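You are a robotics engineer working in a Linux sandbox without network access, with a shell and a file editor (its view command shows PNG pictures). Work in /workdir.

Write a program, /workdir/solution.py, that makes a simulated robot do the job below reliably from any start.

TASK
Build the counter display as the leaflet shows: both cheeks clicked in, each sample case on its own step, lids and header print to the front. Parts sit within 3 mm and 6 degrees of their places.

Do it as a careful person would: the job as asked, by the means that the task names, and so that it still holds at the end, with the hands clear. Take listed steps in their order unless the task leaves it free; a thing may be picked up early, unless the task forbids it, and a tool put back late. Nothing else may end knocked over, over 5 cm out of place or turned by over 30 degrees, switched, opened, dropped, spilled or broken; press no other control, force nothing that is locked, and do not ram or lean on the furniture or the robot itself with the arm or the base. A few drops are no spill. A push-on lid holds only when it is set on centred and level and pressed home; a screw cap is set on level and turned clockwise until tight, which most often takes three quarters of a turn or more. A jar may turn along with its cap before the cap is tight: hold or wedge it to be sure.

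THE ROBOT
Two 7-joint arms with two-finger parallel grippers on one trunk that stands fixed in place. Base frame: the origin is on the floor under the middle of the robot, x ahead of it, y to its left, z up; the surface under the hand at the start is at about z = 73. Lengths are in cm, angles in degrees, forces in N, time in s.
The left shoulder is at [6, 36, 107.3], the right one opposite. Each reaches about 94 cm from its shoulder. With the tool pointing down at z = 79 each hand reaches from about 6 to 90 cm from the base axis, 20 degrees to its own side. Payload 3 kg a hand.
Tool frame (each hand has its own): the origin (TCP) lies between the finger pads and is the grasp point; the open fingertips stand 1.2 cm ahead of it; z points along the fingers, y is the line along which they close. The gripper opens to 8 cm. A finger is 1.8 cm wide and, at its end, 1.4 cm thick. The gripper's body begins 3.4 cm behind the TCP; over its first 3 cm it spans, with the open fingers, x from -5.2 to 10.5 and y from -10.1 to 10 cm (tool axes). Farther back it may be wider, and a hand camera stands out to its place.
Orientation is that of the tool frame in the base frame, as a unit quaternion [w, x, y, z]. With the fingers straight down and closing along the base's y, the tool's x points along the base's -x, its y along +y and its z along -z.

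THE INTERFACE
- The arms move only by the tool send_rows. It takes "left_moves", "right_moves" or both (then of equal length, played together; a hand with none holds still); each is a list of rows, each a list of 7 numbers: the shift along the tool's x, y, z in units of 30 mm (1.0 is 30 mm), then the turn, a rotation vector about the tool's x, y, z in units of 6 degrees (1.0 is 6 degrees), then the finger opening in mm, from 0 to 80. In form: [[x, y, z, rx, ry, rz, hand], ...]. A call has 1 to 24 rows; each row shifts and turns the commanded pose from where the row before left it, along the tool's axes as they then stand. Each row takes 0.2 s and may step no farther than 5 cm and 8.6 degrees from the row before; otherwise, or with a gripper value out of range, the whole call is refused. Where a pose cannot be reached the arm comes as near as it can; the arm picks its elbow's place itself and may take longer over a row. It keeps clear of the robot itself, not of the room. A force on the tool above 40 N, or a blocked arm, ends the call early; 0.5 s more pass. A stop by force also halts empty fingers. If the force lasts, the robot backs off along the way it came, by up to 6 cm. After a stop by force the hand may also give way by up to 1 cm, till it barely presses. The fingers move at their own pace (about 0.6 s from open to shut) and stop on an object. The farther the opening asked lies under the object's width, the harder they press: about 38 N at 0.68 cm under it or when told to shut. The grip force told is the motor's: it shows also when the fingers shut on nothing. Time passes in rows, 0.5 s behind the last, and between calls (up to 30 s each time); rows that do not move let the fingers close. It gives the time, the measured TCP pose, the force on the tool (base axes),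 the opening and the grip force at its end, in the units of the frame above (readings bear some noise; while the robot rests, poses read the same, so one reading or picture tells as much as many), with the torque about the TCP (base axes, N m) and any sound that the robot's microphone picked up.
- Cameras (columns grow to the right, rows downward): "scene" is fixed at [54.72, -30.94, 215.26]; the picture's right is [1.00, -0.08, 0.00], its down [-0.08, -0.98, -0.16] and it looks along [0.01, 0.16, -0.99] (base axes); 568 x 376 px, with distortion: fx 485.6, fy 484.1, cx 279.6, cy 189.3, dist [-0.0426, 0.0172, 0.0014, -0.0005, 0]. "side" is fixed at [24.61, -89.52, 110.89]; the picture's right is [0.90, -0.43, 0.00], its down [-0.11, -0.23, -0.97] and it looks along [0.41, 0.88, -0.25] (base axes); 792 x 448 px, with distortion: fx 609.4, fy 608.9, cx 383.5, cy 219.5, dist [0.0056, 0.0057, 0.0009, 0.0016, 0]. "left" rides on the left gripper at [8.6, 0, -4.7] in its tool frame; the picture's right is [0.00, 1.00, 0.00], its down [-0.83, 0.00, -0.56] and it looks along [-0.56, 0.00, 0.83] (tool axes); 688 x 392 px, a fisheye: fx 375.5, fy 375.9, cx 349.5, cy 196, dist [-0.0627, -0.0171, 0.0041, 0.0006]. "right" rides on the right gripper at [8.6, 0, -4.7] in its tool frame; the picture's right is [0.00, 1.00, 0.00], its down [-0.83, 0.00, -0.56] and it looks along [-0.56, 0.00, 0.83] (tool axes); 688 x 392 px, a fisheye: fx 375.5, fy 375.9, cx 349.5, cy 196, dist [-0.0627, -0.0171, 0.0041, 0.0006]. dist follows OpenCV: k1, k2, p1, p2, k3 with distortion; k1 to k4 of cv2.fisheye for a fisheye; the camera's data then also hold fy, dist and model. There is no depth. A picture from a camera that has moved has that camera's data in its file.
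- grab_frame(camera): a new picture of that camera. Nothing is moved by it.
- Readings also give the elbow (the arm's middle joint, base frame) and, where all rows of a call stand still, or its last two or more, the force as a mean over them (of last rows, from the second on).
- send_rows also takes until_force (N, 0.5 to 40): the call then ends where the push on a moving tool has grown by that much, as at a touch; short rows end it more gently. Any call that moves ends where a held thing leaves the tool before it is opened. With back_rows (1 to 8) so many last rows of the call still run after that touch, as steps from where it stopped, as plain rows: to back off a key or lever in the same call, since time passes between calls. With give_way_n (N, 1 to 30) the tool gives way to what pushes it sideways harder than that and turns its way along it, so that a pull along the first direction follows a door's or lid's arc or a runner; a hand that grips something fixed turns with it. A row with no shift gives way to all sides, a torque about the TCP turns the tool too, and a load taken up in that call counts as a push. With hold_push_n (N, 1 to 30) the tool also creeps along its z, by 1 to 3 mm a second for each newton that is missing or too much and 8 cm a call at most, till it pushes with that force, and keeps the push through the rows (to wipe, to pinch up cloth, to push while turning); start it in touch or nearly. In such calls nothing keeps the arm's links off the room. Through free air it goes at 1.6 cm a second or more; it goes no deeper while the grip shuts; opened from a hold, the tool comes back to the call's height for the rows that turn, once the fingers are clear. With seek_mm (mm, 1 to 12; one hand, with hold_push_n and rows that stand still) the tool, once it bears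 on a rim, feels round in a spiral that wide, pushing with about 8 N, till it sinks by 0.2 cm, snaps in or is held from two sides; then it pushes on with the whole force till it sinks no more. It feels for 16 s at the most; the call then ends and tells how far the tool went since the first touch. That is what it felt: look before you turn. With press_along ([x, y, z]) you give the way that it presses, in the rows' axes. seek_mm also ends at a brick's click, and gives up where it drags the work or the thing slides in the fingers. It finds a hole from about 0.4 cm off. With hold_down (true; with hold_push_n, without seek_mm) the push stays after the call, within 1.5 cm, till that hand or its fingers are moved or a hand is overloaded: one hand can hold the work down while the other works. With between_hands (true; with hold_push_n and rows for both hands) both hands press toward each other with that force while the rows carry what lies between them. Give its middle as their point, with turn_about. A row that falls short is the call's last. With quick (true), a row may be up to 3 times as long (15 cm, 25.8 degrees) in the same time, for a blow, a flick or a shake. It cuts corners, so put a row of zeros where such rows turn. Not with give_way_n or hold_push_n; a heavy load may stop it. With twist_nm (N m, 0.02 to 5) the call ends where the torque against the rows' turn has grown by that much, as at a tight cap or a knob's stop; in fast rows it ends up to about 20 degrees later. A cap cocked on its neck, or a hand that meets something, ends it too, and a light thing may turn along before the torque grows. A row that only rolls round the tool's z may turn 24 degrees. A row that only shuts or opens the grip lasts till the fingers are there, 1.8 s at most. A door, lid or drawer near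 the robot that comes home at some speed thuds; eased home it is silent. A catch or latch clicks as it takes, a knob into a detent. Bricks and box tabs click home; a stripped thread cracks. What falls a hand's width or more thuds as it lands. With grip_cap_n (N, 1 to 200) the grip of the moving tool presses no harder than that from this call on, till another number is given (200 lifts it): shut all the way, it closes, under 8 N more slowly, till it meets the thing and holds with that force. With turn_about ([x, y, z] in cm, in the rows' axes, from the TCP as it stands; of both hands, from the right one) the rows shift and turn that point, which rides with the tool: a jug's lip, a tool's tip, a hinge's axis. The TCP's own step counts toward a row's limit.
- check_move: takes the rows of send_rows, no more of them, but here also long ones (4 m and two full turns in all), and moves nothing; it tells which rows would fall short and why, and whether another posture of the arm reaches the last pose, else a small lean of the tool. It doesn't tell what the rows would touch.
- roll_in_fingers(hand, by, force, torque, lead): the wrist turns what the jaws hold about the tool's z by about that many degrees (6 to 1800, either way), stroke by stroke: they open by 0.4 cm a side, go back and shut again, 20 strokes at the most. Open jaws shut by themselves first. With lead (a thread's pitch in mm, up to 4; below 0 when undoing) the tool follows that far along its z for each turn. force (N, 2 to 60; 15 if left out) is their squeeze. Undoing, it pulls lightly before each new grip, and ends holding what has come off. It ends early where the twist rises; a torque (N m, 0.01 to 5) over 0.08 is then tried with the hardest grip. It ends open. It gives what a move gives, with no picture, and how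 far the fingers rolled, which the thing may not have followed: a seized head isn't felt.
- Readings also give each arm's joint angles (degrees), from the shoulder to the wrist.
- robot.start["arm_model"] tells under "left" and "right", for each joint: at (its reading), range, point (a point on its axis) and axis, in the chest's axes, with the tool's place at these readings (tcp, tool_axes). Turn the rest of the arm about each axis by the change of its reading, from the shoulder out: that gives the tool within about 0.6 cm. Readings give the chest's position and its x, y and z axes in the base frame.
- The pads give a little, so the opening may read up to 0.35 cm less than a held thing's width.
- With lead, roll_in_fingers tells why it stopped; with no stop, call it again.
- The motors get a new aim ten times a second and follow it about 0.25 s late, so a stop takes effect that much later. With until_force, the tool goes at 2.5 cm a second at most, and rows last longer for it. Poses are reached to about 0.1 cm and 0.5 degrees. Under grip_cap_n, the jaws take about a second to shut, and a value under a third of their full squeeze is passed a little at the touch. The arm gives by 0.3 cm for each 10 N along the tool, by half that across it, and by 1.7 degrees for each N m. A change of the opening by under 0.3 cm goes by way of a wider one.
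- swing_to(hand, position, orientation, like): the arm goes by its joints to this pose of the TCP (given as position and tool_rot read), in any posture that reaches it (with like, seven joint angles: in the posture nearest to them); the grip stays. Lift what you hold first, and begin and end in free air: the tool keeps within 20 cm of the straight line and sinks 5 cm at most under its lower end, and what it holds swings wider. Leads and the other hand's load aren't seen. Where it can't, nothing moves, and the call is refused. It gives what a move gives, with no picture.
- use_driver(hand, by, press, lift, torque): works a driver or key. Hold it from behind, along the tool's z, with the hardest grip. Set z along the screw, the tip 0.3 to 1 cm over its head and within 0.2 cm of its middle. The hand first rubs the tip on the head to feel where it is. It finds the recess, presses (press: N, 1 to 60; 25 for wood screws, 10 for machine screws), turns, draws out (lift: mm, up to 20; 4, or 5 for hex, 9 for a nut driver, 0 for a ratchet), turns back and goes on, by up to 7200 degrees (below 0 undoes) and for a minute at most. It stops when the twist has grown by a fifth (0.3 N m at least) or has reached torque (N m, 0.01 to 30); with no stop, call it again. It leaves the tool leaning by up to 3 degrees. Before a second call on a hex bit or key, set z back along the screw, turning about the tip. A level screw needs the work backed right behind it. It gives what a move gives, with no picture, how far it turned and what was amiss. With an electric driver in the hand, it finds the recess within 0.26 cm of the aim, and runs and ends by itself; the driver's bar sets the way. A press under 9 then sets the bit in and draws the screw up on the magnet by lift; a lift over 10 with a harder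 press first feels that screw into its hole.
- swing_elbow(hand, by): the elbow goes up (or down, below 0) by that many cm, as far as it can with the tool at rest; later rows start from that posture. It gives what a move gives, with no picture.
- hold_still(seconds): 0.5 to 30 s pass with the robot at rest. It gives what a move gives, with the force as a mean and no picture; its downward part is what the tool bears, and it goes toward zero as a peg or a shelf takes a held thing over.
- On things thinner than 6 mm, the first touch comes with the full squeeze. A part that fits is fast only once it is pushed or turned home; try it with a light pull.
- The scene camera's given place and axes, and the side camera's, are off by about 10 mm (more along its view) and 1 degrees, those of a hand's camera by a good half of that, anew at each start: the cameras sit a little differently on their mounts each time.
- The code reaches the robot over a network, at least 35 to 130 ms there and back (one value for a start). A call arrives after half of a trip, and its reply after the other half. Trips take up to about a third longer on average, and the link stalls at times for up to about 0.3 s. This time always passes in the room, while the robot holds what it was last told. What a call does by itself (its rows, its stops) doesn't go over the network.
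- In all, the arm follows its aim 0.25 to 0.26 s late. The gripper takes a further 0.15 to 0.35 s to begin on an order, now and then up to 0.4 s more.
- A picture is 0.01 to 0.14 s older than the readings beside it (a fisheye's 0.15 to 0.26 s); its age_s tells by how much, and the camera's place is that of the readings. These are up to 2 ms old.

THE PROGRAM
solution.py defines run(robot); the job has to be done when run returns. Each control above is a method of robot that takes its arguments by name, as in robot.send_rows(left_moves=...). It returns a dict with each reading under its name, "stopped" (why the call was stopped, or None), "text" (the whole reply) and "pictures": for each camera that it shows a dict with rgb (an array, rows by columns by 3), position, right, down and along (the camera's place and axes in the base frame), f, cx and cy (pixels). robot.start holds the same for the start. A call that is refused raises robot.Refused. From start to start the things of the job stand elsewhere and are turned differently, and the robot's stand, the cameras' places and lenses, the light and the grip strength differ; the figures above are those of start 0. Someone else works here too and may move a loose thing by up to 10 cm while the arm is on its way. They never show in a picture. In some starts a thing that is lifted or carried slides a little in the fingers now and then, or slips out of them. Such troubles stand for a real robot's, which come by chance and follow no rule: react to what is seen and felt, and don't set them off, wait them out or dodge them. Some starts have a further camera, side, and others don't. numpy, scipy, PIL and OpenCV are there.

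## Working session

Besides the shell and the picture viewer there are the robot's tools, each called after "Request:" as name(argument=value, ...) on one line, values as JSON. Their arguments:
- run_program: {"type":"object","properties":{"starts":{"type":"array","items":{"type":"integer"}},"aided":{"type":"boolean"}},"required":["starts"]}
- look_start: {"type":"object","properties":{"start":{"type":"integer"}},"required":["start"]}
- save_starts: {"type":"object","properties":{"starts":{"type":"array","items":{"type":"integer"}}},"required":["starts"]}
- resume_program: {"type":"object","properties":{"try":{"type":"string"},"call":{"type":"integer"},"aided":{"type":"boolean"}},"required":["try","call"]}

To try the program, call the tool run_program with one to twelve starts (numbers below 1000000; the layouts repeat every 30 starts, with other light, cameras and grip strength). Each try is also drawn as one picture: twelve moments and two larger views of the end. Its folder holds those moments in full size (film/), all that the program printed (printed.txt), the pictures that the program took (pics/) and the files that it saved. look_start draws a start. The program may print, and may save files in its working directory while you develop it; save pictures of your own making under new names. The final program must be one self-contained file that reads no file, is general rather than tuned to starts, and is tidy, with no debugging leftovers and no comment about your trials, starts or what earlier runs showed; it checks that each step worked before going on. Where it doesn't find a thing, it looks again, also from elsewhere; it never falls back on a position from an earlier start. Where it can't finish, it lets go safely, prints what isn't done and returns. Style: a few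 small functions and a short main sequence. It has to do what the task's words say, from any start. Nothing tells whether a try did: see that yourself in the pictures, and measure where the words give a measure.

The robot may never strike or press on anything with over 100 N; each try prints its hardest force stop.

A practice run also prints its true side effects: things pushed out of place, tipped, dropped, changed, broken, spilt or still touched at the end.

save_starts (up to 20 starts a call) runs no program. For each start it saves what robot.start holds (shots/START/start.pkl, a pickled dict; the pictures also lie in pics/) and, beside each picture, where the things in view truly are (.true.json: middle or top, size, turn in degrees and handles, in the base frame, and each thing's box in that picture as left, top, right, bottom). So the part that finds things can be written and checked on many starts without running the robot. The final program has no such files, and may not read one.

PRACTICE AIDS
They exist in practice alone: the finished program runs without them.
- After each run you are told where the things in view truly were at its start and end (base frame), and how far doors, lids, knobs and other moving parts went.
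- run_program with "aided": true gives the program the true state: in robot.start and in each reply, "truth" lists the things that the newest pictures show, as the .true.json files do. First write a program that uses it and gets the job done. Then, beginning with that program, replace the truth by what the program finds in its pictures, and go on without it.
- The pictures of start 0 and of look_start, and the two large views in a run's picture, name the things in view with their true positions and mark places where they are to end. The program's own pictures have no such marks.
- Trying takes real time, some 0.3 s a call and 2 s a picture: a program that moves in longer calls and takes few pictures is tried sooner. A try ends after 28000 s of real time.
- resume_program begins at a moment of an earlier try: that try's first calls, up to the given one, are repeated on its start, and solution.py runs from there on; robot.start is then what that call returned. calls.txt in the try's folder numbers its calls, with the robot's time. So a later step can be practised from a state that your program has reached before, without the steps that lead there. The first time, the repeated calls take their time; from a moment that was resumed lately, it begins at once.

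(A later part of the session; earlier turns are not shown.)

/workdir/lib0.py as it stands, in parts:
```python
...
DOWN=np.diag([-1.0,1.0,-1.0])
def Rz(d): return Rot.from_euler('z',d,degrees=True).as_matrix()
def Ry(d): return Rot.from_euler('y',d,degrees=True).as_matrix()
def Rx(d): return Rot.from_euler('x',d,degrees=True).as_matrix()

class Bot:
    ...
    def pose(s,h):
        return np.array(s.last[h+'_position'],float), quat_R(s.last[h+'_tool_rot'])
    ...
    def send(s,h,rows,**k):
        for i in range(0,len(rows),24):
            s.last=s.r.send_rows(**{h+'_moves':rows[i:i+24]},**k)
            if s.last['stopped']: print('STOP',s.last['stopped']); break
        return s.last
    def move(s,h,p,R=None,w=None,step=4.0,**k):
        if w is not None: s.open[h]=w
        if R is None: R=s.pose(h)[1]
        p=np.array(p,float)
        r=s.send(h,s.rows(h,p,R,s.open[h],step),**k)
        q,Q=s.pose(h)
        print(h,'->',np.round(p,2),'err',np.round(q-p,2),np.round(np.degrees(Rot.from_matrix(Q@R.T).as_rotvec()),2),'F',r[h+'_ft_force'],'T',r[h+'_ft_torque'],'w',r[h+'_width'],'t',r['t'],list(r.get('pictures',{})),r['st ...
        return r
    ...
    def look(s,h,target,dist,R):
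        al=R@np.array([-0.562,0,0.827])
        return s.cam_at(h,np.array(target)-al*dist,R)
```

```bash
cd /workdir; ls -R runs/003_start4; head -c 2500 runs/003_start4/printed.txt; cat runs/003_start4/calls.txt | head -20
```

```text
runs/003_start4:
calls.txt
chk0.pkl
chk1.pkl
chk2.pkl
film
film.png
fr0.pkl
leaf0.pkl
leaf1.pkl
leaf2.pkl
leaf3.pkl
leaf4.pkl
pics
printed.txt
side0.pkl
solution.py
top0.pkl
top1.pkl
top2.pkl

runs/003_start4/film:
00_0s.png
01_6s.png
02_6s.png
03_13s.png
04_13s.png
05_20s.png
06_20s.png
07_27s.png
08_27s.png
09_32s.png
10_32s.png
11_35s.png

runs/003_start4/pics:
000_left.json
000_left.png
000_right.json
000_right.png
000_scene.json
000_scene.png
000_side.json
000_side.png
005_right.json
005_right.png
006_right.json
006_right.png
008_right.json
008_right.png
010_right.json
010_right.png
012_right.json
012_right.png
015_right.json
015_right.png
018_right.json
018_right.png
021_right.json
021_right.png
023_right.json
023_right.png
025_right.json
025_right.png
029_right.json
029_right.png
031_right.json
031_right.png
034_right.json
034_right.png
036_right.json
036_right.png
dict_keys(['stopped', 'text', 't', 'left_position', 'left_tool_rot', 'left_ft_force', 'left_ft_torque', 'left_width', 'left_grip_force', 'left_joint angles', 'left_elbow', 'right_position', 'right_tool_rot', 'right_ft_force', 'right_ft_torque', 'right_width', 'right_grip_force', 'right_joint angles', 'right_elbow', 'chest position', 'chest axes', 'truth', 'pictures', 'arm_model'])
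left -> [ 45.  40. 110.] err [ 0.07 -0.14 -0.07] [-0.11 -0.11  0.  ] F [0.9, 0.4, -0.2] T [-0.02, 0.01, 0.0] w 8.01 t 1.7 [] None
t: 1.7
left_position: [45.07, 39.86, 109.93]
left_tool_rot: [0.001, 0.0, 1.0, -0.001]
left_ft_force: [0.9, 0.4, -0.2]
left_ft_torque: [-0.02, 0.01, 0.0]
left_width: 8.01
left_grip_force: 0.1
left_joint angles: [0.0, -29.0, -5.1, 143.2, -2.5, 65.5, -3.4]
left_elbow: [-2.2, 36.63, 138.93]
right_position: [59.65, -32.66, 106.32]
right_tool_rot: [-0.001, 0.0, 1.0, 0.0]
right_ft_force: [-0.1, -0.1, -0.6]
right_ft_torque: [-0.03, 0.01, -0.02]
right_width: 8.03
right_grip_force: 0.0
right_joint angles: [2.0, -1.3, 1.6, 121.2, 0.0, 60.1, 3.5]
right_elbow: [13.83, -35.56, 138.91]
left joints allow a turn about the tool's z of: [260.0, -180.0]
chest position: [0.04, -0.0, 107.3]
chest axes: [[1.0, 0.0001, -0.0003], [-0.0001, 1.0, 0.0001], [0.0003, -0.0001, 1.0]]
dict_keys(['stopped', 'text', 't', 'left_position', 'left_tool_rot', 'left_ft_force', 'left_ft_torque', 'left_width', 'left_grip_force', 'left_joint angles', 'left_elbow', 'right_position', 'right_tool_rot', 'right_ft_force', 'right_ft_torque', 'right_width', 'right_grip_force', 'right_joint angles', 'right_elbow', "left joints allow a turn about the tool's z of", 'chest position', 'chest axes', 'truth', 'pictures'])
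right -> [ 50.  -5. 110.] err [-0.01  0.04  0.11] [-0.23  0.    0.  ] F [0.7, -0.3, 0.0] T [-0.02, 0.0, -0.01] w 8.03 t 4.0 [] None
right -> [ 70.74   8.8  103.54] err [-0.11 -0.02  0.03] [ 0.04  0.3  -0.23] F [0.3, 0.3, 1.3] T [-0.04, -0.01, 0.0] w 8.03 t 6.0 [] None
taken dict_keys(['stopped', 'text', 'taken', 'truth', 'pictures'])
right -> [ 83.16  18.8  102.11] err [-7.47 -5.98  0.78] [ 0.21 -0.39  0.15] F [0.0, -0.2, -0.2] T [-0.02, -0.01, -0.01] w 8.03 t 8.0 [] None
right -> [ 83.16  -1.2  102.11] err [-0.05  0.01 -0.05] [0.3  0.3  0.29] F [-0.7, 1.3, 0.5] T [-0.05, 0.0, 0.0] w 8.03 t 9.5 [] None
right -> [77.56 -1.2  94.11] err [ 0.02 -0.02  0.12] [-0.17 -0.28 -0.38] F [-0.1, 0.2, -0.3] T [-0.03, 0.01, -0.01] w 8.03 t 10.9 [] None
right -> [77.56 18.8  94.11] err [-0.02 -7.03 -0.04] [1 1.7 s send_rows
2 4.0 s send_rows
3 6.0 s send_rows
4 6.0 s grab_frame
5 6.2 s grab_frame
6 8.0 s send_rows
7 8.0 s grab_frame
8 9.5 s send_rows
9 9.6 s grab_frame
10 10.9 s send_rows
11 11.0 s grab_frame
12 13.2 s send_rows
13 13.4 s grab_frame
14 15.9 s send_rows
15 17.6 s send_rows
16 17.7 s grab_frame
17 19.7 s send_rows
18 19.7 s grab_frame
19 21.2 s send_rows
20 21.3 s grab_frame
```

View /workdir/runs/003_start4/film.png

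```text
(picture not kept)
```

```bash
cd /workdir; cat > mont.py <<'EOF'
import sys,pickle,cv2,numpy as np
# usage: mont.py out cols scale flags files...
out,cols,sc,flags=sys.argv[1],int(sys.argv[2]),float(sys.argv[3]),sys.argv[4]
ims=[]
for f in sys.argv[5:]:
    if f.endswith('.pkl'): im=pickle.load(open(f,'rb'))['pic']['rgb'][:,:,::-1].copy()
    else: im=cv2.imread(f)
    if 'r' in flags: im=im[::-1,::-1].copy()
    if 'g' in flags: im=(255*(im/255.)**0.55).astype(np.uint8)
    im=cv2.resize(im,None,fx=sc,fy=sc,interpolation=cv2.INTER_CUBIC)
    if ims and im.shape!=ims[0].shape: im=cv2.resize(im,ims[0].shape[1::-1])
    cv2.putText(im,f.split('/')[-1],(5,15),0,0.5,(0,255,255),1)
    ims.append(im)
while len(ims)%cols: ims.append(ims[0]*0)
cv2.imwrite(out,np.vstack([np.hstack(ims[i:i+cols]) for i in range(0,len(ims),cols)]))
EOF
R=runs/003_start4; python3 mont.py v/a.png 2 1.4 r $R/leaf{1,2,4,3}.pkl; python3 mont.py v/b.png 2 1.4 rg $R/{top0,top1,top2,fr0}.pkl;  python3 mont.py v/c.png 2 1.4 rg $R/{chk0,chk1,chk2,side0}.pkl
```

```text
(no output)
```

View /workdir/v/a.png

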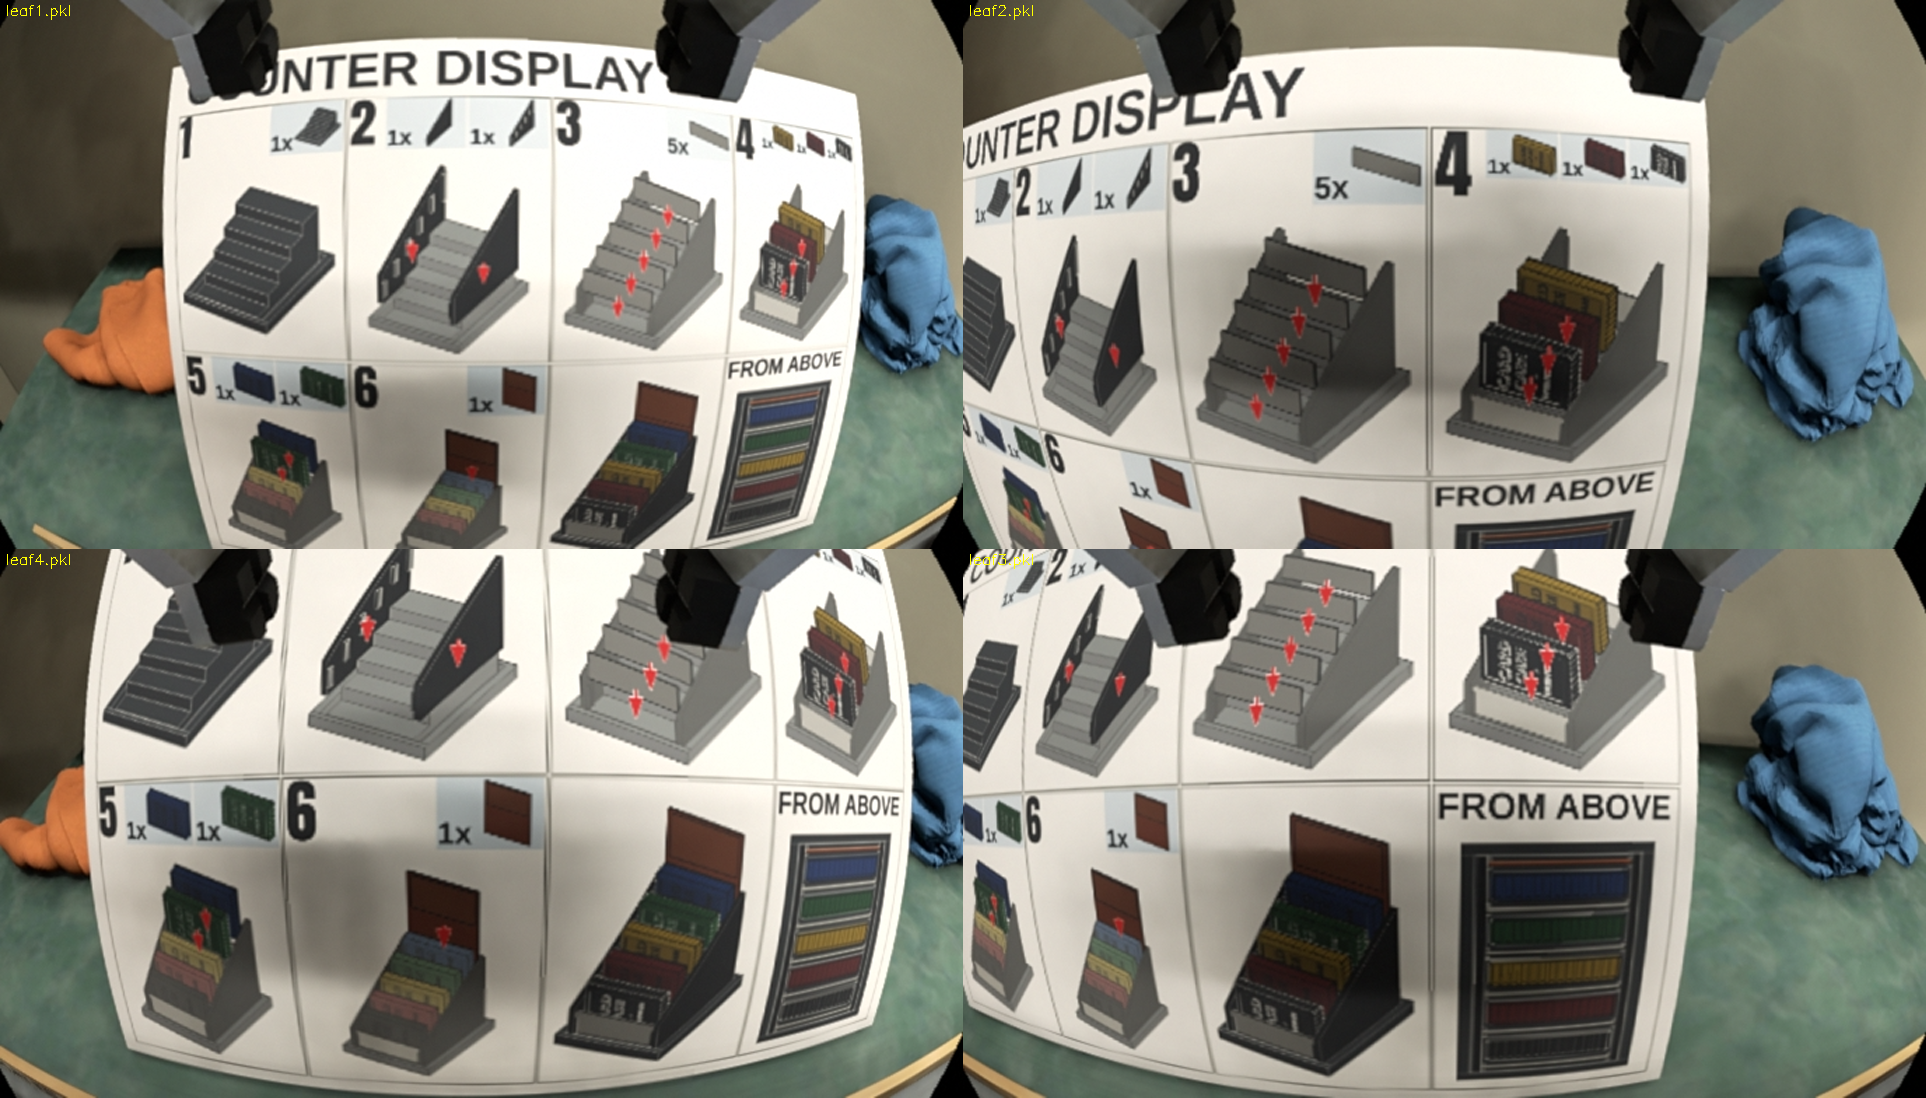

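View /workdir/v/b.png

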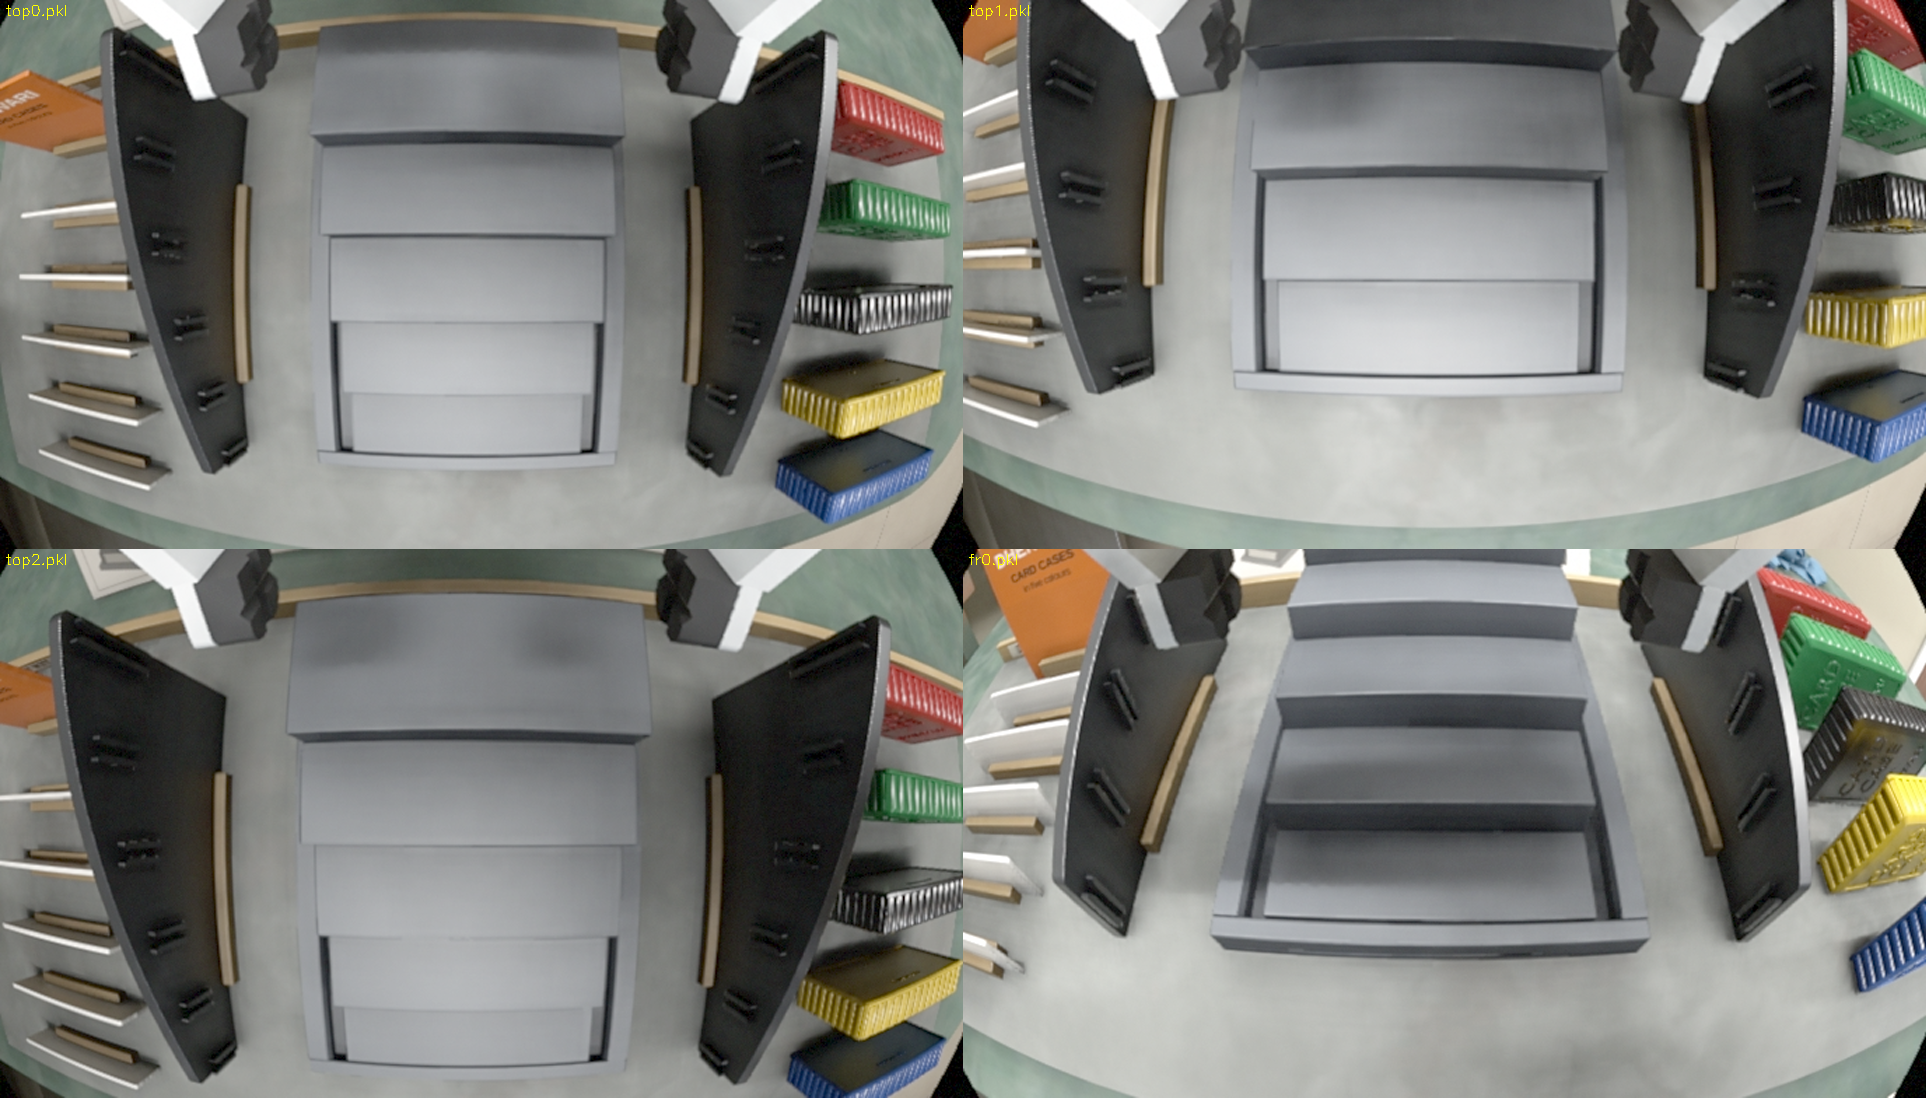

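View /workdir/v/c.png

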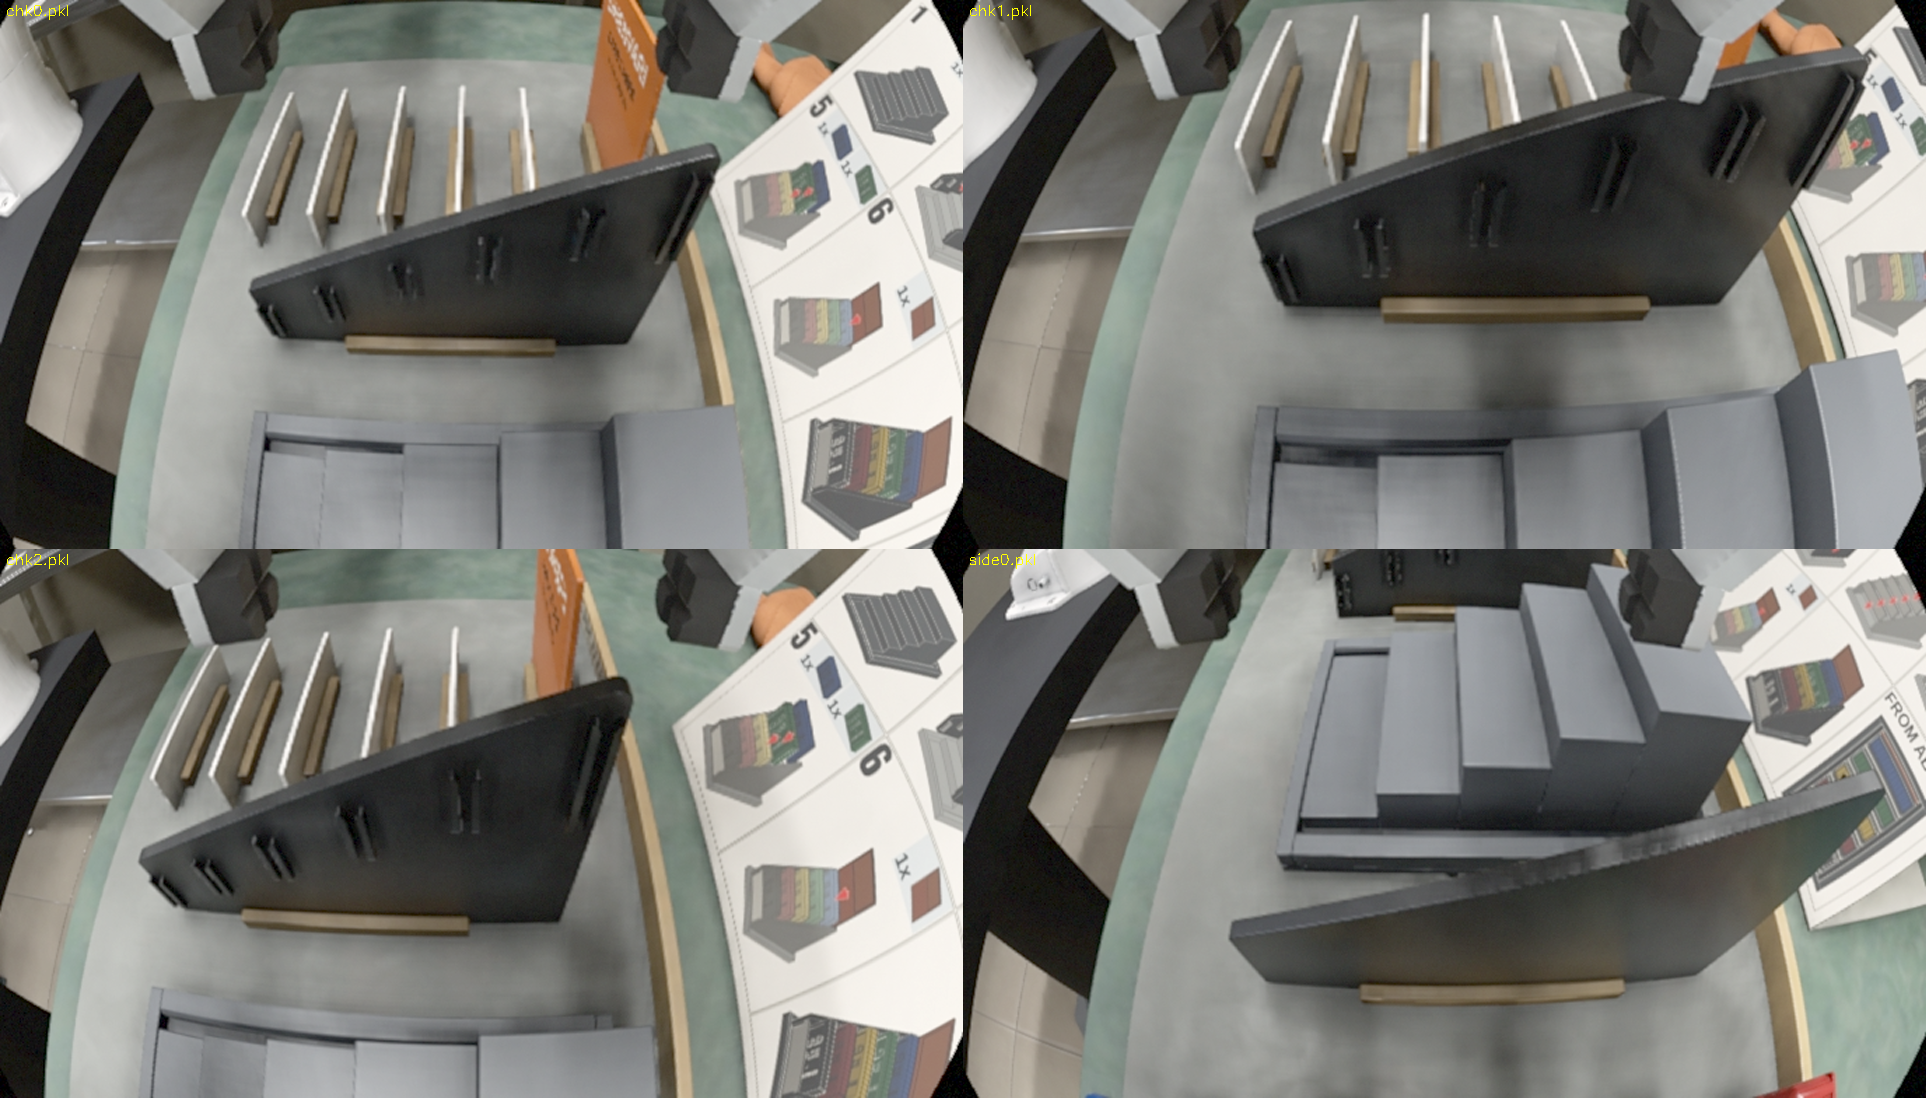

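```bash
cd /workdir; cat > dev.py <<'EOF'
import numpy as np, cv2, pickle
from scipy.spatial.transform import Rotation as Rot
from scipy.optimize import least_squares
def load(f): return pickle.load(open(f,'rb'))
def cam_axes(pic):
    R=np.array([pic['right'],pic['down'],pic['along']],float).T
    return np.array(pic['position'],float),Rot.from_matrix(R).as_matrix()
def cam(pic,e=None):
    p,R=cam_axes(pic)
    if e is not None:
        p=p+R@e[:3]; R=R@Rot.from_rotvec(np.radians(e[3:6])).as_matrix()
    return p,R
def project(pic,P,e=None):
    p,R=cam(pic,e); Q=(np.asarray(P,float)-p)@R
    k=pic['dist']
    if pic['model']=='fisheye':
        r=np.hypot(Q[...,0],Q[...,1])+1e-9; t=np.arctan2(r,Q[...,2]); t2=t*t
        d=t*(1+t2*(k[0]+t2*(k[1]+t2*(k[2]+t2*k[3]))))/r
        x,y=Q[...,0]*d,Q[...,1]*d
    else:
        a,b=Q[...,0]/Q[...,2],Q[...,1]/Q[...,2]; r2=a*a+b*b; d=1+r2*(k[0]+r2*(k[1]+r2*k[4]))
        x=a*d+2*k[2]*a*b+k[3]*(r2+2*a*a); y=b*d+k[2]*(r2+2*b*b)+2*k[3]*a*b
    return np.stack([pic['f']*x+pic['cx'],pic['fy']*y+pic['cy']],-1)
def ray(pic,uv,e=None):
    p,R=cam(pic,e); k=pic['dist']
    x=(uv[0]-pic['cx'])/pic['f']; y=(uv[1]-pic['cy'])/pic['fy']; d=np.hypot(x,y); t=d
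    for _ in range(20):
        t2=t*t; t=d/(1+t2*(k[0]+t2*(k[1]+t2*(k[2]+t2*k[3]))))
    return p,R@np.array([x/d*np.sin(t),y/d*np.sin(t),np.cos(t)])
def on_plane(pic,uv,axis,val,e=None):
    p,d=ray(pic,uv,e); return p+d*(val-p[axis])/d[axis]
def tri(obs,e=None):
    A=np.zeros((3,3));b=np.zeros(3)
    for pic,uv in obs:
        p,d=ray(pic,uv,e); M=np.eye(3)-np.outer(d,d); A+=M;b+=M@p
    return np.linalg.solve(A,b)
def ortho(pic,o,u,v,ur,vr,res=40,e=None,gam=0.55,grid=1.0):
    """rectify plane o+a*u+b*v; a rightwards, b upwards"""
    a=np.arange(ur[0],ur[1],1/res); b=np.arange(vr[1],vr[0],-1/res)
    P=np.array(o,float)+a[None,:,None]*np.array(u,float)+b[:,None,None]*np.array(v,float)
    uv=project(pic,P,e).astype(np.float32)
    im=cv2.remap(pic['rgb'][:,:,::-1].copy(),uv[...,0],uv[...,1],cv2.INTER_CUBIC)
    im=(255*(im/255.)**gam).astype(np.uint8)
    if grid:
        for x in np.arange(np.ceil(ur[0]),ur[1],grid):
            i=int(round((x-ur[0])*res)); cv2.putText(im,'%g'%x,(i-6,12),0,0.4,(0,255,255),1)
            for y in np.arange(np.ceil(vr[0]),vr[1],grid):
                j=int(round((vr[1]-y)*res)); cv2.circle(im,(i,j),1,(0,255,255),-1)
        for y in np.arange(np.ceil(vr[0]),vr[1],grid):
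            cv2.putText(im,'%g'%y,(0,int(round((vr[1]-y)*res))+4),0,0.4,(0,255,255),1)
    return im
EOF
python3 -c "
from dev import *
R='runs/003_start4/'
P={n:load(R+n+'.pkl')['pic'] for n in 'top0 top1 top2 fr0 chk0 chk1 chk2 side0'.split()}
F=np.array([57.8,0.5,74.2])
def m(n,x,y):
    x%=963; y%=549
    return P[n],(687-((x+.5)/1.4-.5),391-((y+.5)/1.4-.5))
def T(name,*o): print(name,np.round(tri([m(*a) for a in o])-F,2))
T('rim front right',('top0',616,463),('top1',1622,389),('fr0',1648,936),('side0',1277,853))
T('rim front left',('top0',318,462),('top1',1234,388),('fr0',1211,936))
T('rim inner right',('top0',600,452),('top1',1601,372),('fr0',1618,917),('side0',1296,829))
T('step1 front right',('top0',581,453),('top1',1578,373),('fr0',1596,917),('side0',1301,817))
T('step2 front right',('top0',591,393),('top1',1593,280),('fr0',1593,804),('side0',1378,794))
T('step3 front right',('top0',604,322),('top1',1607,171),('fr0',1590,697),('side0',1463,767))
T('step4 front right',('top0',615,235),('top1',1616,48),('fr0',1578,607),('side0',1559,738))
T('step5 front right',('top0',624,134),('top2',651,734),('side0',1659,712))
T('step5 back right',('top0',616,28),('top2',643,603),('side0',1750,720))
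T('step2 front left',('top0',341,393),('top1',1263,279),('fr0',1265,803))
T('step5 front left',('top0',311,134),('top2',286,733),('chk1',1812,366))
T('cheek top front',('chk0',252,290),('chk1',1255,230),('chk2',139,860))
T('cheek top back',('chk0',719,157),('chk1',1866,62),('chk2',632,697))
T('cheek bot back',('chk0',628,343),('chk1',1720,303),('chk2',558,921))
"

```

```text
rim front right [-11.41  -8.63   1.88]
rim front left [-11.27   9.09   1.55]
rim inner right [-10.54  -7.43   2.13]
step1 front right [-10.52  -6.45   1.94]
step2 front right [-6.42 -6.43  3.84]
step3 front right [-2.47 -6.48  5.97]
step4 front right [ 1.53 -6.45  7.99]
step5 front right [ 5.6  -6.43  9.68]
step5 back right [10.64 -6.45  9.86]
step2 front left [-6.26  6.75  3.84]
step5 front left [5.85 6.74 9.41]
cheek top front [-11.67  14.3    6.09]
cheek top back [ 9.29 14.33 15.66]
cheek bot back [ 9.23 14.25  0.63]
```

```bash
cd /workdir; cat > main.py <<'EOF'
def run(robot):
    b=Bot(robot)
    F=np.array([57.8,0.5,74.2])
    def snap(h,n):
        b.last=robot.hold_still(seconds=0.5); b.snap(h,n)
    def show(h):
        p,R=b.pose(h); print('   ',h,p,np.round(np.degrees(Rot.from_matrix(R@DOWN.T).as_rotvec()),2),b.last['t'])
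    b.move('left',[45,40,110],DOWN)
    b.move('right',[55,-10,100],DOWN)
    for i in range(3):
        b.last=robot.hold_still(seconds=0.5); show('right')
    print('zero rows')
    for i in range(3):
        b.send('right',[[0,0,0,0,0,0,80]]); show('right')
    print('pm rows')
    for i in range(6):
        b.send('right',[[0,0,(-1)**i,0,0,0,80]]); show('right')
    print('small rows')
    for i in range(8):
        b.send('right',[[-0.01,0,0,0,0,0,80]]); show('right')
    print('small turns')
    for i in range(8):
        b.send('right',[[0,0,0,0,0,-0.02,80]]); show('right')
    print('servo')
    for i in range(4):
        b.move('right',[55,-10,100],DOWN)
    L=np.array([87,8.8,86.3])
    R=Ry(-20)@DOWN
    b.move('right',[65,-5,105],R)
    b.look('right',L+[-6.5,-15.5,-7],15,R); snap('right','leaf5')
    b.look('right',L+[-6.5,-5.5,-7],15,R); snap('right','leaf6')
    b.move('right',[55,0,110],DOWN)
    R=Rz(90)@DOWN
    R2=Rx(20)@R
    b.move('right',[57,0,100],R)
    for i,(x,z,d) in enumerate([(-10.5,4,13),(-6.5,5.5,13),(-2.5,7.5,13),(1.5,9,13),(5.5,11,13),(9,12.5,13)]):
        b.look('right',F+[x,14,z],d+2,R2); snap('right','rail%d'%i)
    b.move('right',[57,5,103],R)
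    b.look('right',F+[-3,14,7],27,Rx(10)@R); snap('right','chk3')
    b.look('right',F+[-7,7,1],19,Rx(-30)@R); snap('right','slot0')
    b.move('right',[57,5,105],R)
    b.look('right',F+[7,7.2,1],27,Rx(-30)@R); snap('right','slot1')
    b.move('right',[57,-10,105],R)
    b.look('right',F+[8,-7.2,1],27,Rx(-25)@R); snap('right','slot2')
    b.move('right',[50,-20,105],DOWN)
    b.look('right',[43.3,-27.9,78.2],17,Ry(-15)@DOWN); snap('right','case0')
    b.move('right',[50,-20,105],DOWN)
    b.look('right',[55.5,-27.5,80],20,DOWN); snap('right','case1')
    b.look('right',[55.5,-27.5,80],22,Ry(34)@DOWN); snap('right','case2')
    b.move('right',[55,-28,100],R)
    b.look('right',[55.5,-27.5,80],22,R); snap('right','case3')
    # hand seen by the other hand
    b.move('right',[55,-10,112],R)
    b.move('left',[55,22,104],DOWN)
    b.look('right',[55,22,108],28,Rx(56)@R); snap('right','hand0')
    b.move('left',[55,22,104],Rz(-90)@DOWN,w=10); snap('right','hand1')
    b.move('left',[55,22,104],Rz(-45)@DOWN,w=40); snap('right','hand2')
EOF
cat lib0.py main.py > solution.py
```

```text
(no output)
```

Request:
run_program(starts=[4])

```text
start 4: the program ran to its end; ended at 104 s after 102 calls; force stops 0; side effects: none; picture: runs/004_start4/film.png
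truly, at the start (base frame, cm): display lip middle [43.3, 28.0, 76.1], turned -90.0 degrees; display lip middle [47.9, 28.0, 76.1], turned -90.0 degrees; display lip middle [52.5, 28.0, 76.1], turned -90.0 degrees; display lip middle [57.1, 28.0, 76.1], turned -90.0 degrees; display lip middle [61.7, 28.0, 76.1], turned -90.0 degrees; black sample case middle [55.5, -27.5, 78.2], turned -88.0 degrees; red sample case middle [67.7, -27.8, 78.2], turned -92.0 degrees; yellow sample case middle [49.4, -27.2, 78.2], turned -88.0 degrees; green sample case middle [61.6, -27.4, 78.2], turned -92.0 degrees; blue sample case middle [43.3, -27.9, 78.2], turned -88.0 degrees; header card middle [67.1, 28.0, 81.8], turned -90.0 degrees; left cheek middle [56.8, 14.8, 82.0], turned -90.0 degrees; right cheek middle [56.8, -13.8, 82.0], turned -90.0 degrees; stepped display foot middle [57.8, 0.5, 79.1], turned -90.0 degrees; display kit board middle [55.8, 0.5, 74.8], turned -90.0 degrees; leaflet middle [87.0, 8.8, 86.3], turned -90.0 degrees
truly, at the end (base frame, cm): display lip middle [43.3, 28.0, 76.1], turned -90.0 degrees; display lip middle [47.9, 28.0, 76.1], turned -90.0 degrees; display lip middle [52.5, 28.0, 76.1], turned -90.0 degrees; display lip middle [57.1, 28.0, 76.1], turned -90.0 degrees; display lip middle [61.7, 28.0, 76.1], turned -90.0 degrees; black sample case middle [55.5, -27.5, 78.2], turned -88.0 degrees; red sample case middle [67.7, -27.8, 78.2], turned -92.0 degrees; yellow sample case middle [49.4, -27.2, 78.2], turned -88.0 degrees; green sample case middle [61.6, -27.4, 78.2], turned -92.0 degrees; blue sample case middle [43.3, -27.9, 78.2], turned -88.0 degrees; header card middle [67.1, 28.0, 81.8], turned -90.0 degrees; left cheek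 middle [56.8, 14.8, 82.0], turned -90.0 degrees; right cheek middle [56.8, -13.8, 82.0], turned -90.0 degrees; stepped display foot middle [57.8, 0.5, 79.1], turned -90.0 degrees; display kit board middle [55.8, 0.5, 74.8], turned -90.0 degrees; leaflet middle [87.0, 8.8, 86.3], turned -90.0 degrees
[ 0.24 -0.08 -0.16] F [-0.2, 0.2, -0.9] T [0.02, 0.04, 0.01] w 8.03 t 56.8 [] None
right -> [54.8   4.96 97.42] err [ 0.    0.13 -0.1 ] [-0.1   0.15  0.09] F [-0.4, -0.4, 0.2] T [0.02, 0.0, 0.0] w 8.03 t 57.8 [] None
right -> [50.8  11.21 85.78] err [-0.09 -0.21  0.16] [ 0.26  0.02 -0.26] F [0.8, -0.6, 0.6] T [0.01, 0.01, -0.02] w 8.03 t 60.5 [] None
right -> [ 57.   5. 105.] err [-0.05  0.14  0.14] [-0.24 -0.24  0.4 ] F [-0.4, 0.6, -0.2] T [-0.03, 0.0, -0.01] w 8.03 t 63.4 [] None
right -> [64.8  10.82 93.75] err [-1.13 -0.82  1.51] [ 4.52  0.27 -0.24] F [-0.5, -0.6, -0.5] T [0.01, -0.02, -0.03] w 8.03 t 65.1 [] None
right -> [ 57. -10. 105.] err [-0.08 -0.03  0.05] [-0.08 -0.08  0.16] F [0.7, -0.5, -0.6] T [-0.01, 0.01, 0.03] w 8.03 t 68.7 [] None
right -> [65.8  -5.21 93.96] err [-0.1   0.17  0.04] [ 0.01 -0.02 -0.08] F [0.6, 0.1, -0.7] T [-0.02, 0.0, 0.02] w 8.03 t 70.2 [] None
right -> [ 50. -20. 105.] err [ 0.13 -0.07 -0.12] [ 0.   -0.11 -0.11] F [0.2, 0.3, -0.5] T [0.0, 0.03, 0.01] w 8.03 t 74.3 [] None
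right -> [ 39.96 -27.9   86.99] err [0.07 0.02 0.27] [-0.11 -0.17 -0.01] F [0.6, 0.0, 0.2] T [-0.03, 0.02, 0.01] w 8.03 t 76.1 [] None
right -> [ 50. -20. 105.] err [-0.05 -0.01 -0.13] [ 0.    0.34 -0.11] F [-0.2, 0.8, -0.3] T [0.03, -0.02, -0.02] w 8.03 t 79.1 [] None
right -> [ 52.86 -27.5   91.84] err [ 0.12 -0.01 -0.13] [ 0.34 -0.11  0.23] F [0.5, 0.5, -0.4] T [0.03, 0.01, -0.01] w 8.03 t 80.6 [] None
right -> [ 59.93 -27.5   93.29] err [-0.02  0.07  0.05] [0.   0.08 0.  ] F [0.3, 0.2, -0.5] T [-0.02, 0.03, 0.0] w 8.03 t 83.3 [] None
right -> [ 55. -28. 100.] err [ 0.01 -0.09  0.04] [-0.24 -0.08  0.4 ] F [0.0, -0.1, 0.1] T [0.05, 0.04, 0.02] w 8.03 t 87.5 [] None
right -> [ 55.5  -31.26  93.49] err [0.   0.   0.01] [ 0.16 -0.32 -0.16] F [-1.0, 0.3, 0.4] T [0.01, 0.0, -0.02] w 8.03 t 88.4 [] None
right -> [ 55. -10. 112.] err [ 0.1   0.13 -0.06] [-0.41  0.24  0.  ] F [0.2, 0.5, -1.1] T [0.0, 0.0, 0.02] w 8.03 t 91.9 [] None
left -> [ 55.  22. 104.] err [-0.08  0.01 -0.08] [0.11 0.11 0.11] F [-0.7, -0.4, 0.5] T [-0.03, -0.02, 0.0] w 8.01 t 93.7 [] None
right -> [ 55.     2.71 112.4 ] err [-0.01 -0.11  0.02] [ 0.03 -0.21 -0.3 ] F [-1.3, 0.3, 0.2] T [-0.01, 0.0, 0.0] w 8.03 t 95.9 [] None
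left -> [ 55.  22. 104.] err [0.07 0.01 0.03] [ 0.08  0.08 -0.  ] F [0.0, 0.8, 1.2] T [-0.03, -0.02, 0.02] w 0.93 t 100.0 [] None
left -> [ 55.  22. 104.] err [-0.01 -0.02  0.01] [-0.11  0.04  0.08] F [0.2, -1.3, -0.1] T [-0.01, -0.01, -0.01] w 3.96 t 103.0 [] None
```

```bash
cd /workdir; R=$(ls -d runs/* | tail -1); echo $R; cut -c1-110 $R/printed.txt
```

```text
runs/004_start4
left -> [ 45.  40. 110.] err [ 0.06 -0.07  0.05] [-0.11 -0.23  0.  ] F [-0.4, -0.4, 0.0] T [-0.02, 0.0, -0.01]
right -> [ 55. -10. 100.] err [ 0.1  -0.05  0.07] [-0.23  0.    0.  ] F [-0.6, -0.5, -0.3] T [-0.02, 0.03, 0.0
    right [ 55.06 -10.05 100.06] [0.   0.   0.11] 4.7
    right [ 55.06 -10.05 100.06] [0.   0.   0.11] 5.8
    right [ 55.06 -10.05 100.06] [0.   0.   0.11] 6.8
zero rows
    right [ 55.06 -10.05 100.06] [0.   0.   0.11] 7.6
    right [ 55.06 -10.05 100.06] [0.   0.   0.11] 8.4
    right [ 55.06 -10.05 100.06] [0.   0.   0.11] 9.1
pm rows
    right [54.97 -9.99 97.18] [0. 0. 0.] 9.9
    right [ 54.95 -10.02 100.1 ] [0.   0.   0.11] 10.7
    right [ 55.01 -10.03  97.12] [0.   0.   0.11] 11.5
    right [ 55.02 -10.04 100.07] [0.   0.   0.11] 12.3
    right [ 55.   -10.05  97.04] [0. 0. 0.] 13.0
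    right [ 55.02 -10.04 100.  ] [0.   0.   0.11] 13.8
small rows
    right [ 55.02 -10.03  99.99] [0.   0.   0.11] 14.7
    right [ 55.01 -10.03  99.99] [0.   0.   0.11] 15.4
    right [ 55.01 -10.03  99.99] [0.   0.   0.11] 16.2
    right [ 55.13  -9.99 100.02] [0. 0. 0.] 17.0
    right [ 55.13  -9.99 100.02] [0. 0. 0.] 17.8
    right [ 55.21 -10.02 100.03] [0. 0. 0.] 18.5
    right [ 55.21 -10.01 100.03] [0. 0. 0.] 19.3
    right [ 55.21 -10.01 100.03] [0. 0. 0.] 20.1
small turns
    right [ 55.21 -10.01 100.03] [0. 0. 0.] 20.9
    right [ 55.21 -10.01 100.03] [0. 0. 0.] 21.6
    right [ 55.21 -10.01 100.03] [0.   0.   0.57] 22.4
    right [ 55.21 -10.01 100.03] [0.   0.   0.46] 23.2
    right [ 55.21 -10.01 100.03] [0.   0.   0.57] 23.9
    right [ 55.21 -10.01 100.03] [0.   0.   0.46] 24.7
    right [ 55.21 -10.01 100.04] [0.   0.   1.03] 25.5
    right [ 55.21 -10.01 100.04] [0.   0.   1.03] 26.3
servo
right -> [ 55. -10. 100.] err [ 0.03  0.06 -0.07] [0. 0. 0.] F [-0.5, 0.2, 1.1] T [0.01, 0.0, 0.0] w 8.03 t 27
right -> [ 55. -10. 100.] err [-0.01 -0.06  0.05] [0. 0. 0.] F [0.7, 0.3, -0.2] T [0.0, 0.0, 0.0] w 8.03 t 27.
right -> [ 55. -10. 100.] err [-0.02 -0.05  0.05] [0.   0.   0.11] F [0.4, 0.2, -0.4] T [-0.01, 0.01, 0.0] w 8
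right -> [ 55. -10. 100.] err [ 0.02  0.07 -0.07] [0.   0.   0.11] F [0.8, -0.3, -0.7] T [0.04, 0.0, 0.02] w 8
right -> [ 65.  -5. 105.] err [ 0.07 -0.11 -0.02] [-0.03  0.3  -0.47] F [-0.5, 0.2, 0.2] T [-0.01, 0.03, 0.01]
right -> [78.02 -6.7  86.6 ] err [0.11 0.07 0.  ] [ 0.25 -0.04 -0.07] F [1.2, -1.0, 0.2] T [0.0, -0.01, -0.01]
right -> [78.02  3.3  86.6 ] err [-0.11  0.08  0.  ] [-0.17 -0.17  0.32] F [-0.5, 0.6, -0.1] T [-0.01, 0.0, -0
right -> [ 55.   0. 110.] err [0.08 0.01 0.24] [-0.23 -0.11 -0.23] F [-0.9, -0.2, 0.8] T [0.01, -0.01, 0.03] w
right -> [ 57.   0. 100.] err [ 0.04  0.13 -0.03] [0.16 0.32 0.49] F [-0.2, 0.1, 0.4] T [-0.02, -0.02, -0.01] 
right -> [47.3  12.02 85.5 ] err [ 0.03 -0.06 -0.15] [-0.21 -0.2  -0.28] F [-1.3, -1.2, -0.4] T [0.03, -0.05, 
right -> [51.3  12.02 87.  ] err [0.02 0.03 0.02] [ 0.11 -0.07 -0.09] F [0.8, 0.1, 0.1] T [0.0, 0.0, 0.02] w 8
right -> [55.3  12.02 89.  ] err [ 0.03 -0.02 -0.07] [-0.21  0.52  0.34] F [-1.0, 0.7, -0.3] T [-0.03, -0.05, 
right -> [59.3  12.02 90.5 ] err [-0.04  0.04  0.04] [ 0.11 -0.07 -0.09] F [-0.2, 0.4, -0.7] T [-0.03, -0.01, 
right -> [63.3  12.02 92.5 ] err [-0.04  0.01 -0.02] [ 0.11 -0.07 -0.09] F [0.0, -0.5, 0.9] T [0.02, -0.02, -0
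right -> [66.8  12.02 94.  ] err [0.01 0.07 0.03] [-0.29  0.09  0.43] F [0.1, 1.2, 0.3] T [-0.03, -0.01, -0.01
right -> [ 57.   5. 103.] err [ 0.08 -0.04 -0.04] [ 0.24 -0.08 -0.16] F [-0.2, 0.2, -0.9] T [0.02, 0.04, 0.01]
right -> [54.8   4.96 97.42] err [ 0.    0.13 -0.1 ] [-0.1   0.15  0.09] F [-0.4, -0.4, 0.2] T [0.02, 0.0, 0.0
right -> [50.8  11.21 85.78] err [-0.09 -0.21  0.16] [ 0.26  0.02 -0.26] F [0.8, -0.6, 0.6] T [0.01, 0.01, -0.
right -> [ 57.   5. 105.] err [-0.05  0.14  0.14] [-0.24 -0.24  0.4 ] F [-0.4, 0.6, -0.2] T [-0.03, 0.0, -0.01
right -> [64.8  10.82 93.75] err [-1.13 -0.82  1.51] [ 4.52  0.27 -0.24] F [-0.5, -0.6, -0.5] T [0.01, -0.02, 
right -> [ 57. -10. 105.] err [-0.08 -0.03  0.05] [-0.08 -0.08  0.16] F [0.7, -0.5, -0.6] T [-0.01, 0.01, 0.03
right -> [65.8  -5.21 93.96] err [-0.1   0.17  0.04] [ 0.01 -0.02 -0.08] F [0.6, 0.1, -0.7] T [-0.02, 0.0, 0.0
right -> [ 50. -20. 105.] err [ 0.13 -0.07 -0.12] [ 0.   -0.11 -0.11] F [0.2, 0.3, -0.5] T [0.0, 0.03, 0.01] w
right -> [ 39.96 -27.9   86.99] err [0.07 0.02 0.27] [-0.11 -0.17 -0.01] F [0.6, 0.0, 0.2] T [-0.03, 0.02, 0.0
right -> [ 50. -20. 105.] err [-0.05 -0.01 -0.13] [ 0.    0.34 -0.11] F [-0.2, 0.8, -0.3] T [0.03, -0.02, -0.0
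right -> [ 52.86 -27.5   91.84] err [ 0.12 -0.01 -0.13] [ 0.34 -0.11  0.23] F [0.5, 0.5, -0.4] T [0.03, 0.01, 
right -> [ 59.93 -27.5   93.29] err [-0.02  0.07  0.05] [0.   0.08 0.  ] F [0.3, 0.2, -0.5] T [-0.02, 0.03, 0.
right -> [ 55. -28. 100.] err [ 0.01 -0.09  0.04] [-0.24 -0.08  0.4 ] F [0.0, -0.1, 0.1] T [0.05, 0.04, 0.02] 
right -> [ 55.5  -31.26  93.49] err [0.   0.   0.01] [ 0.16 -0.32 -0.16] F [-1.0, 0.3, 0.4] T [0.01, 0.0, -0.0
right -> [ 55. -10. 112.] err [ 0.1   0.13 -0.06] [-0.41  0.24  0.  ] F [0.2, 0.5, -1.1] T [0.0, 0.0, 0.02] w 
left -> [ 55.  22. 104.] err [-0.08  0.01 -0.08] [0.11 0.11 0.11] F [-0.7, -0.4, 0.5] T [-0.03, -0.02, 0.0] w 
right -> [ 55.     2.71 112.4 ] err [-0.01 -0.11  0.02] [ 0.03 -0.21 -0.3 ] F [-1.3, 0.3, 0.2] T [-0.01, 0.0, 
left -> [ 55.  22. 104.] err [0.07 0.01 0.03] [ 0.08  0.08 -0.  ] F [0.0, 0.8, 1.2] T [-0.03, -0.02, 0.02] w 0
left -> [ 55.  22. 104.] err [-0.01 -0.02  0.01] [-0.11  0.04  0.08] F [0.2, -1.3, -0.1] T [-0.01, -0.01, -0.0
```

```bash
cd /workdir; R=runs/004_start4; python3 mont.py v/a.png 3 0.95 rg $R/{leaf5,slot0,slot2,case0,case1,case2,hand0,hand1,hand2}.pkl
python3 -c "
from dev import *
R='runs/004_start4/'
F=np.array([57.8,0.5,74.2])
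rows=[]
for yy in (13.8,14.1):
  ims=[]
  for i,(x,z) in enumerate([(-10.5,3),(-6.5,5),(-2.5,7),(1.5,9),(5.5,11),(9,12.5)]):
    ims.append(ortho(load(R+'rail%d.pkl'%i)['pic'],F+[0,yy,0],[1,0,0],[0,0,1],(x-2,x+2),(z-4,z+4),res=75,gam=0.4))
  rows.append(np.hstack([i[:600,:300] for i in ims]))
cv2.imwrite('v/b.png',rows[0])
"
```

```text
(no output)
```

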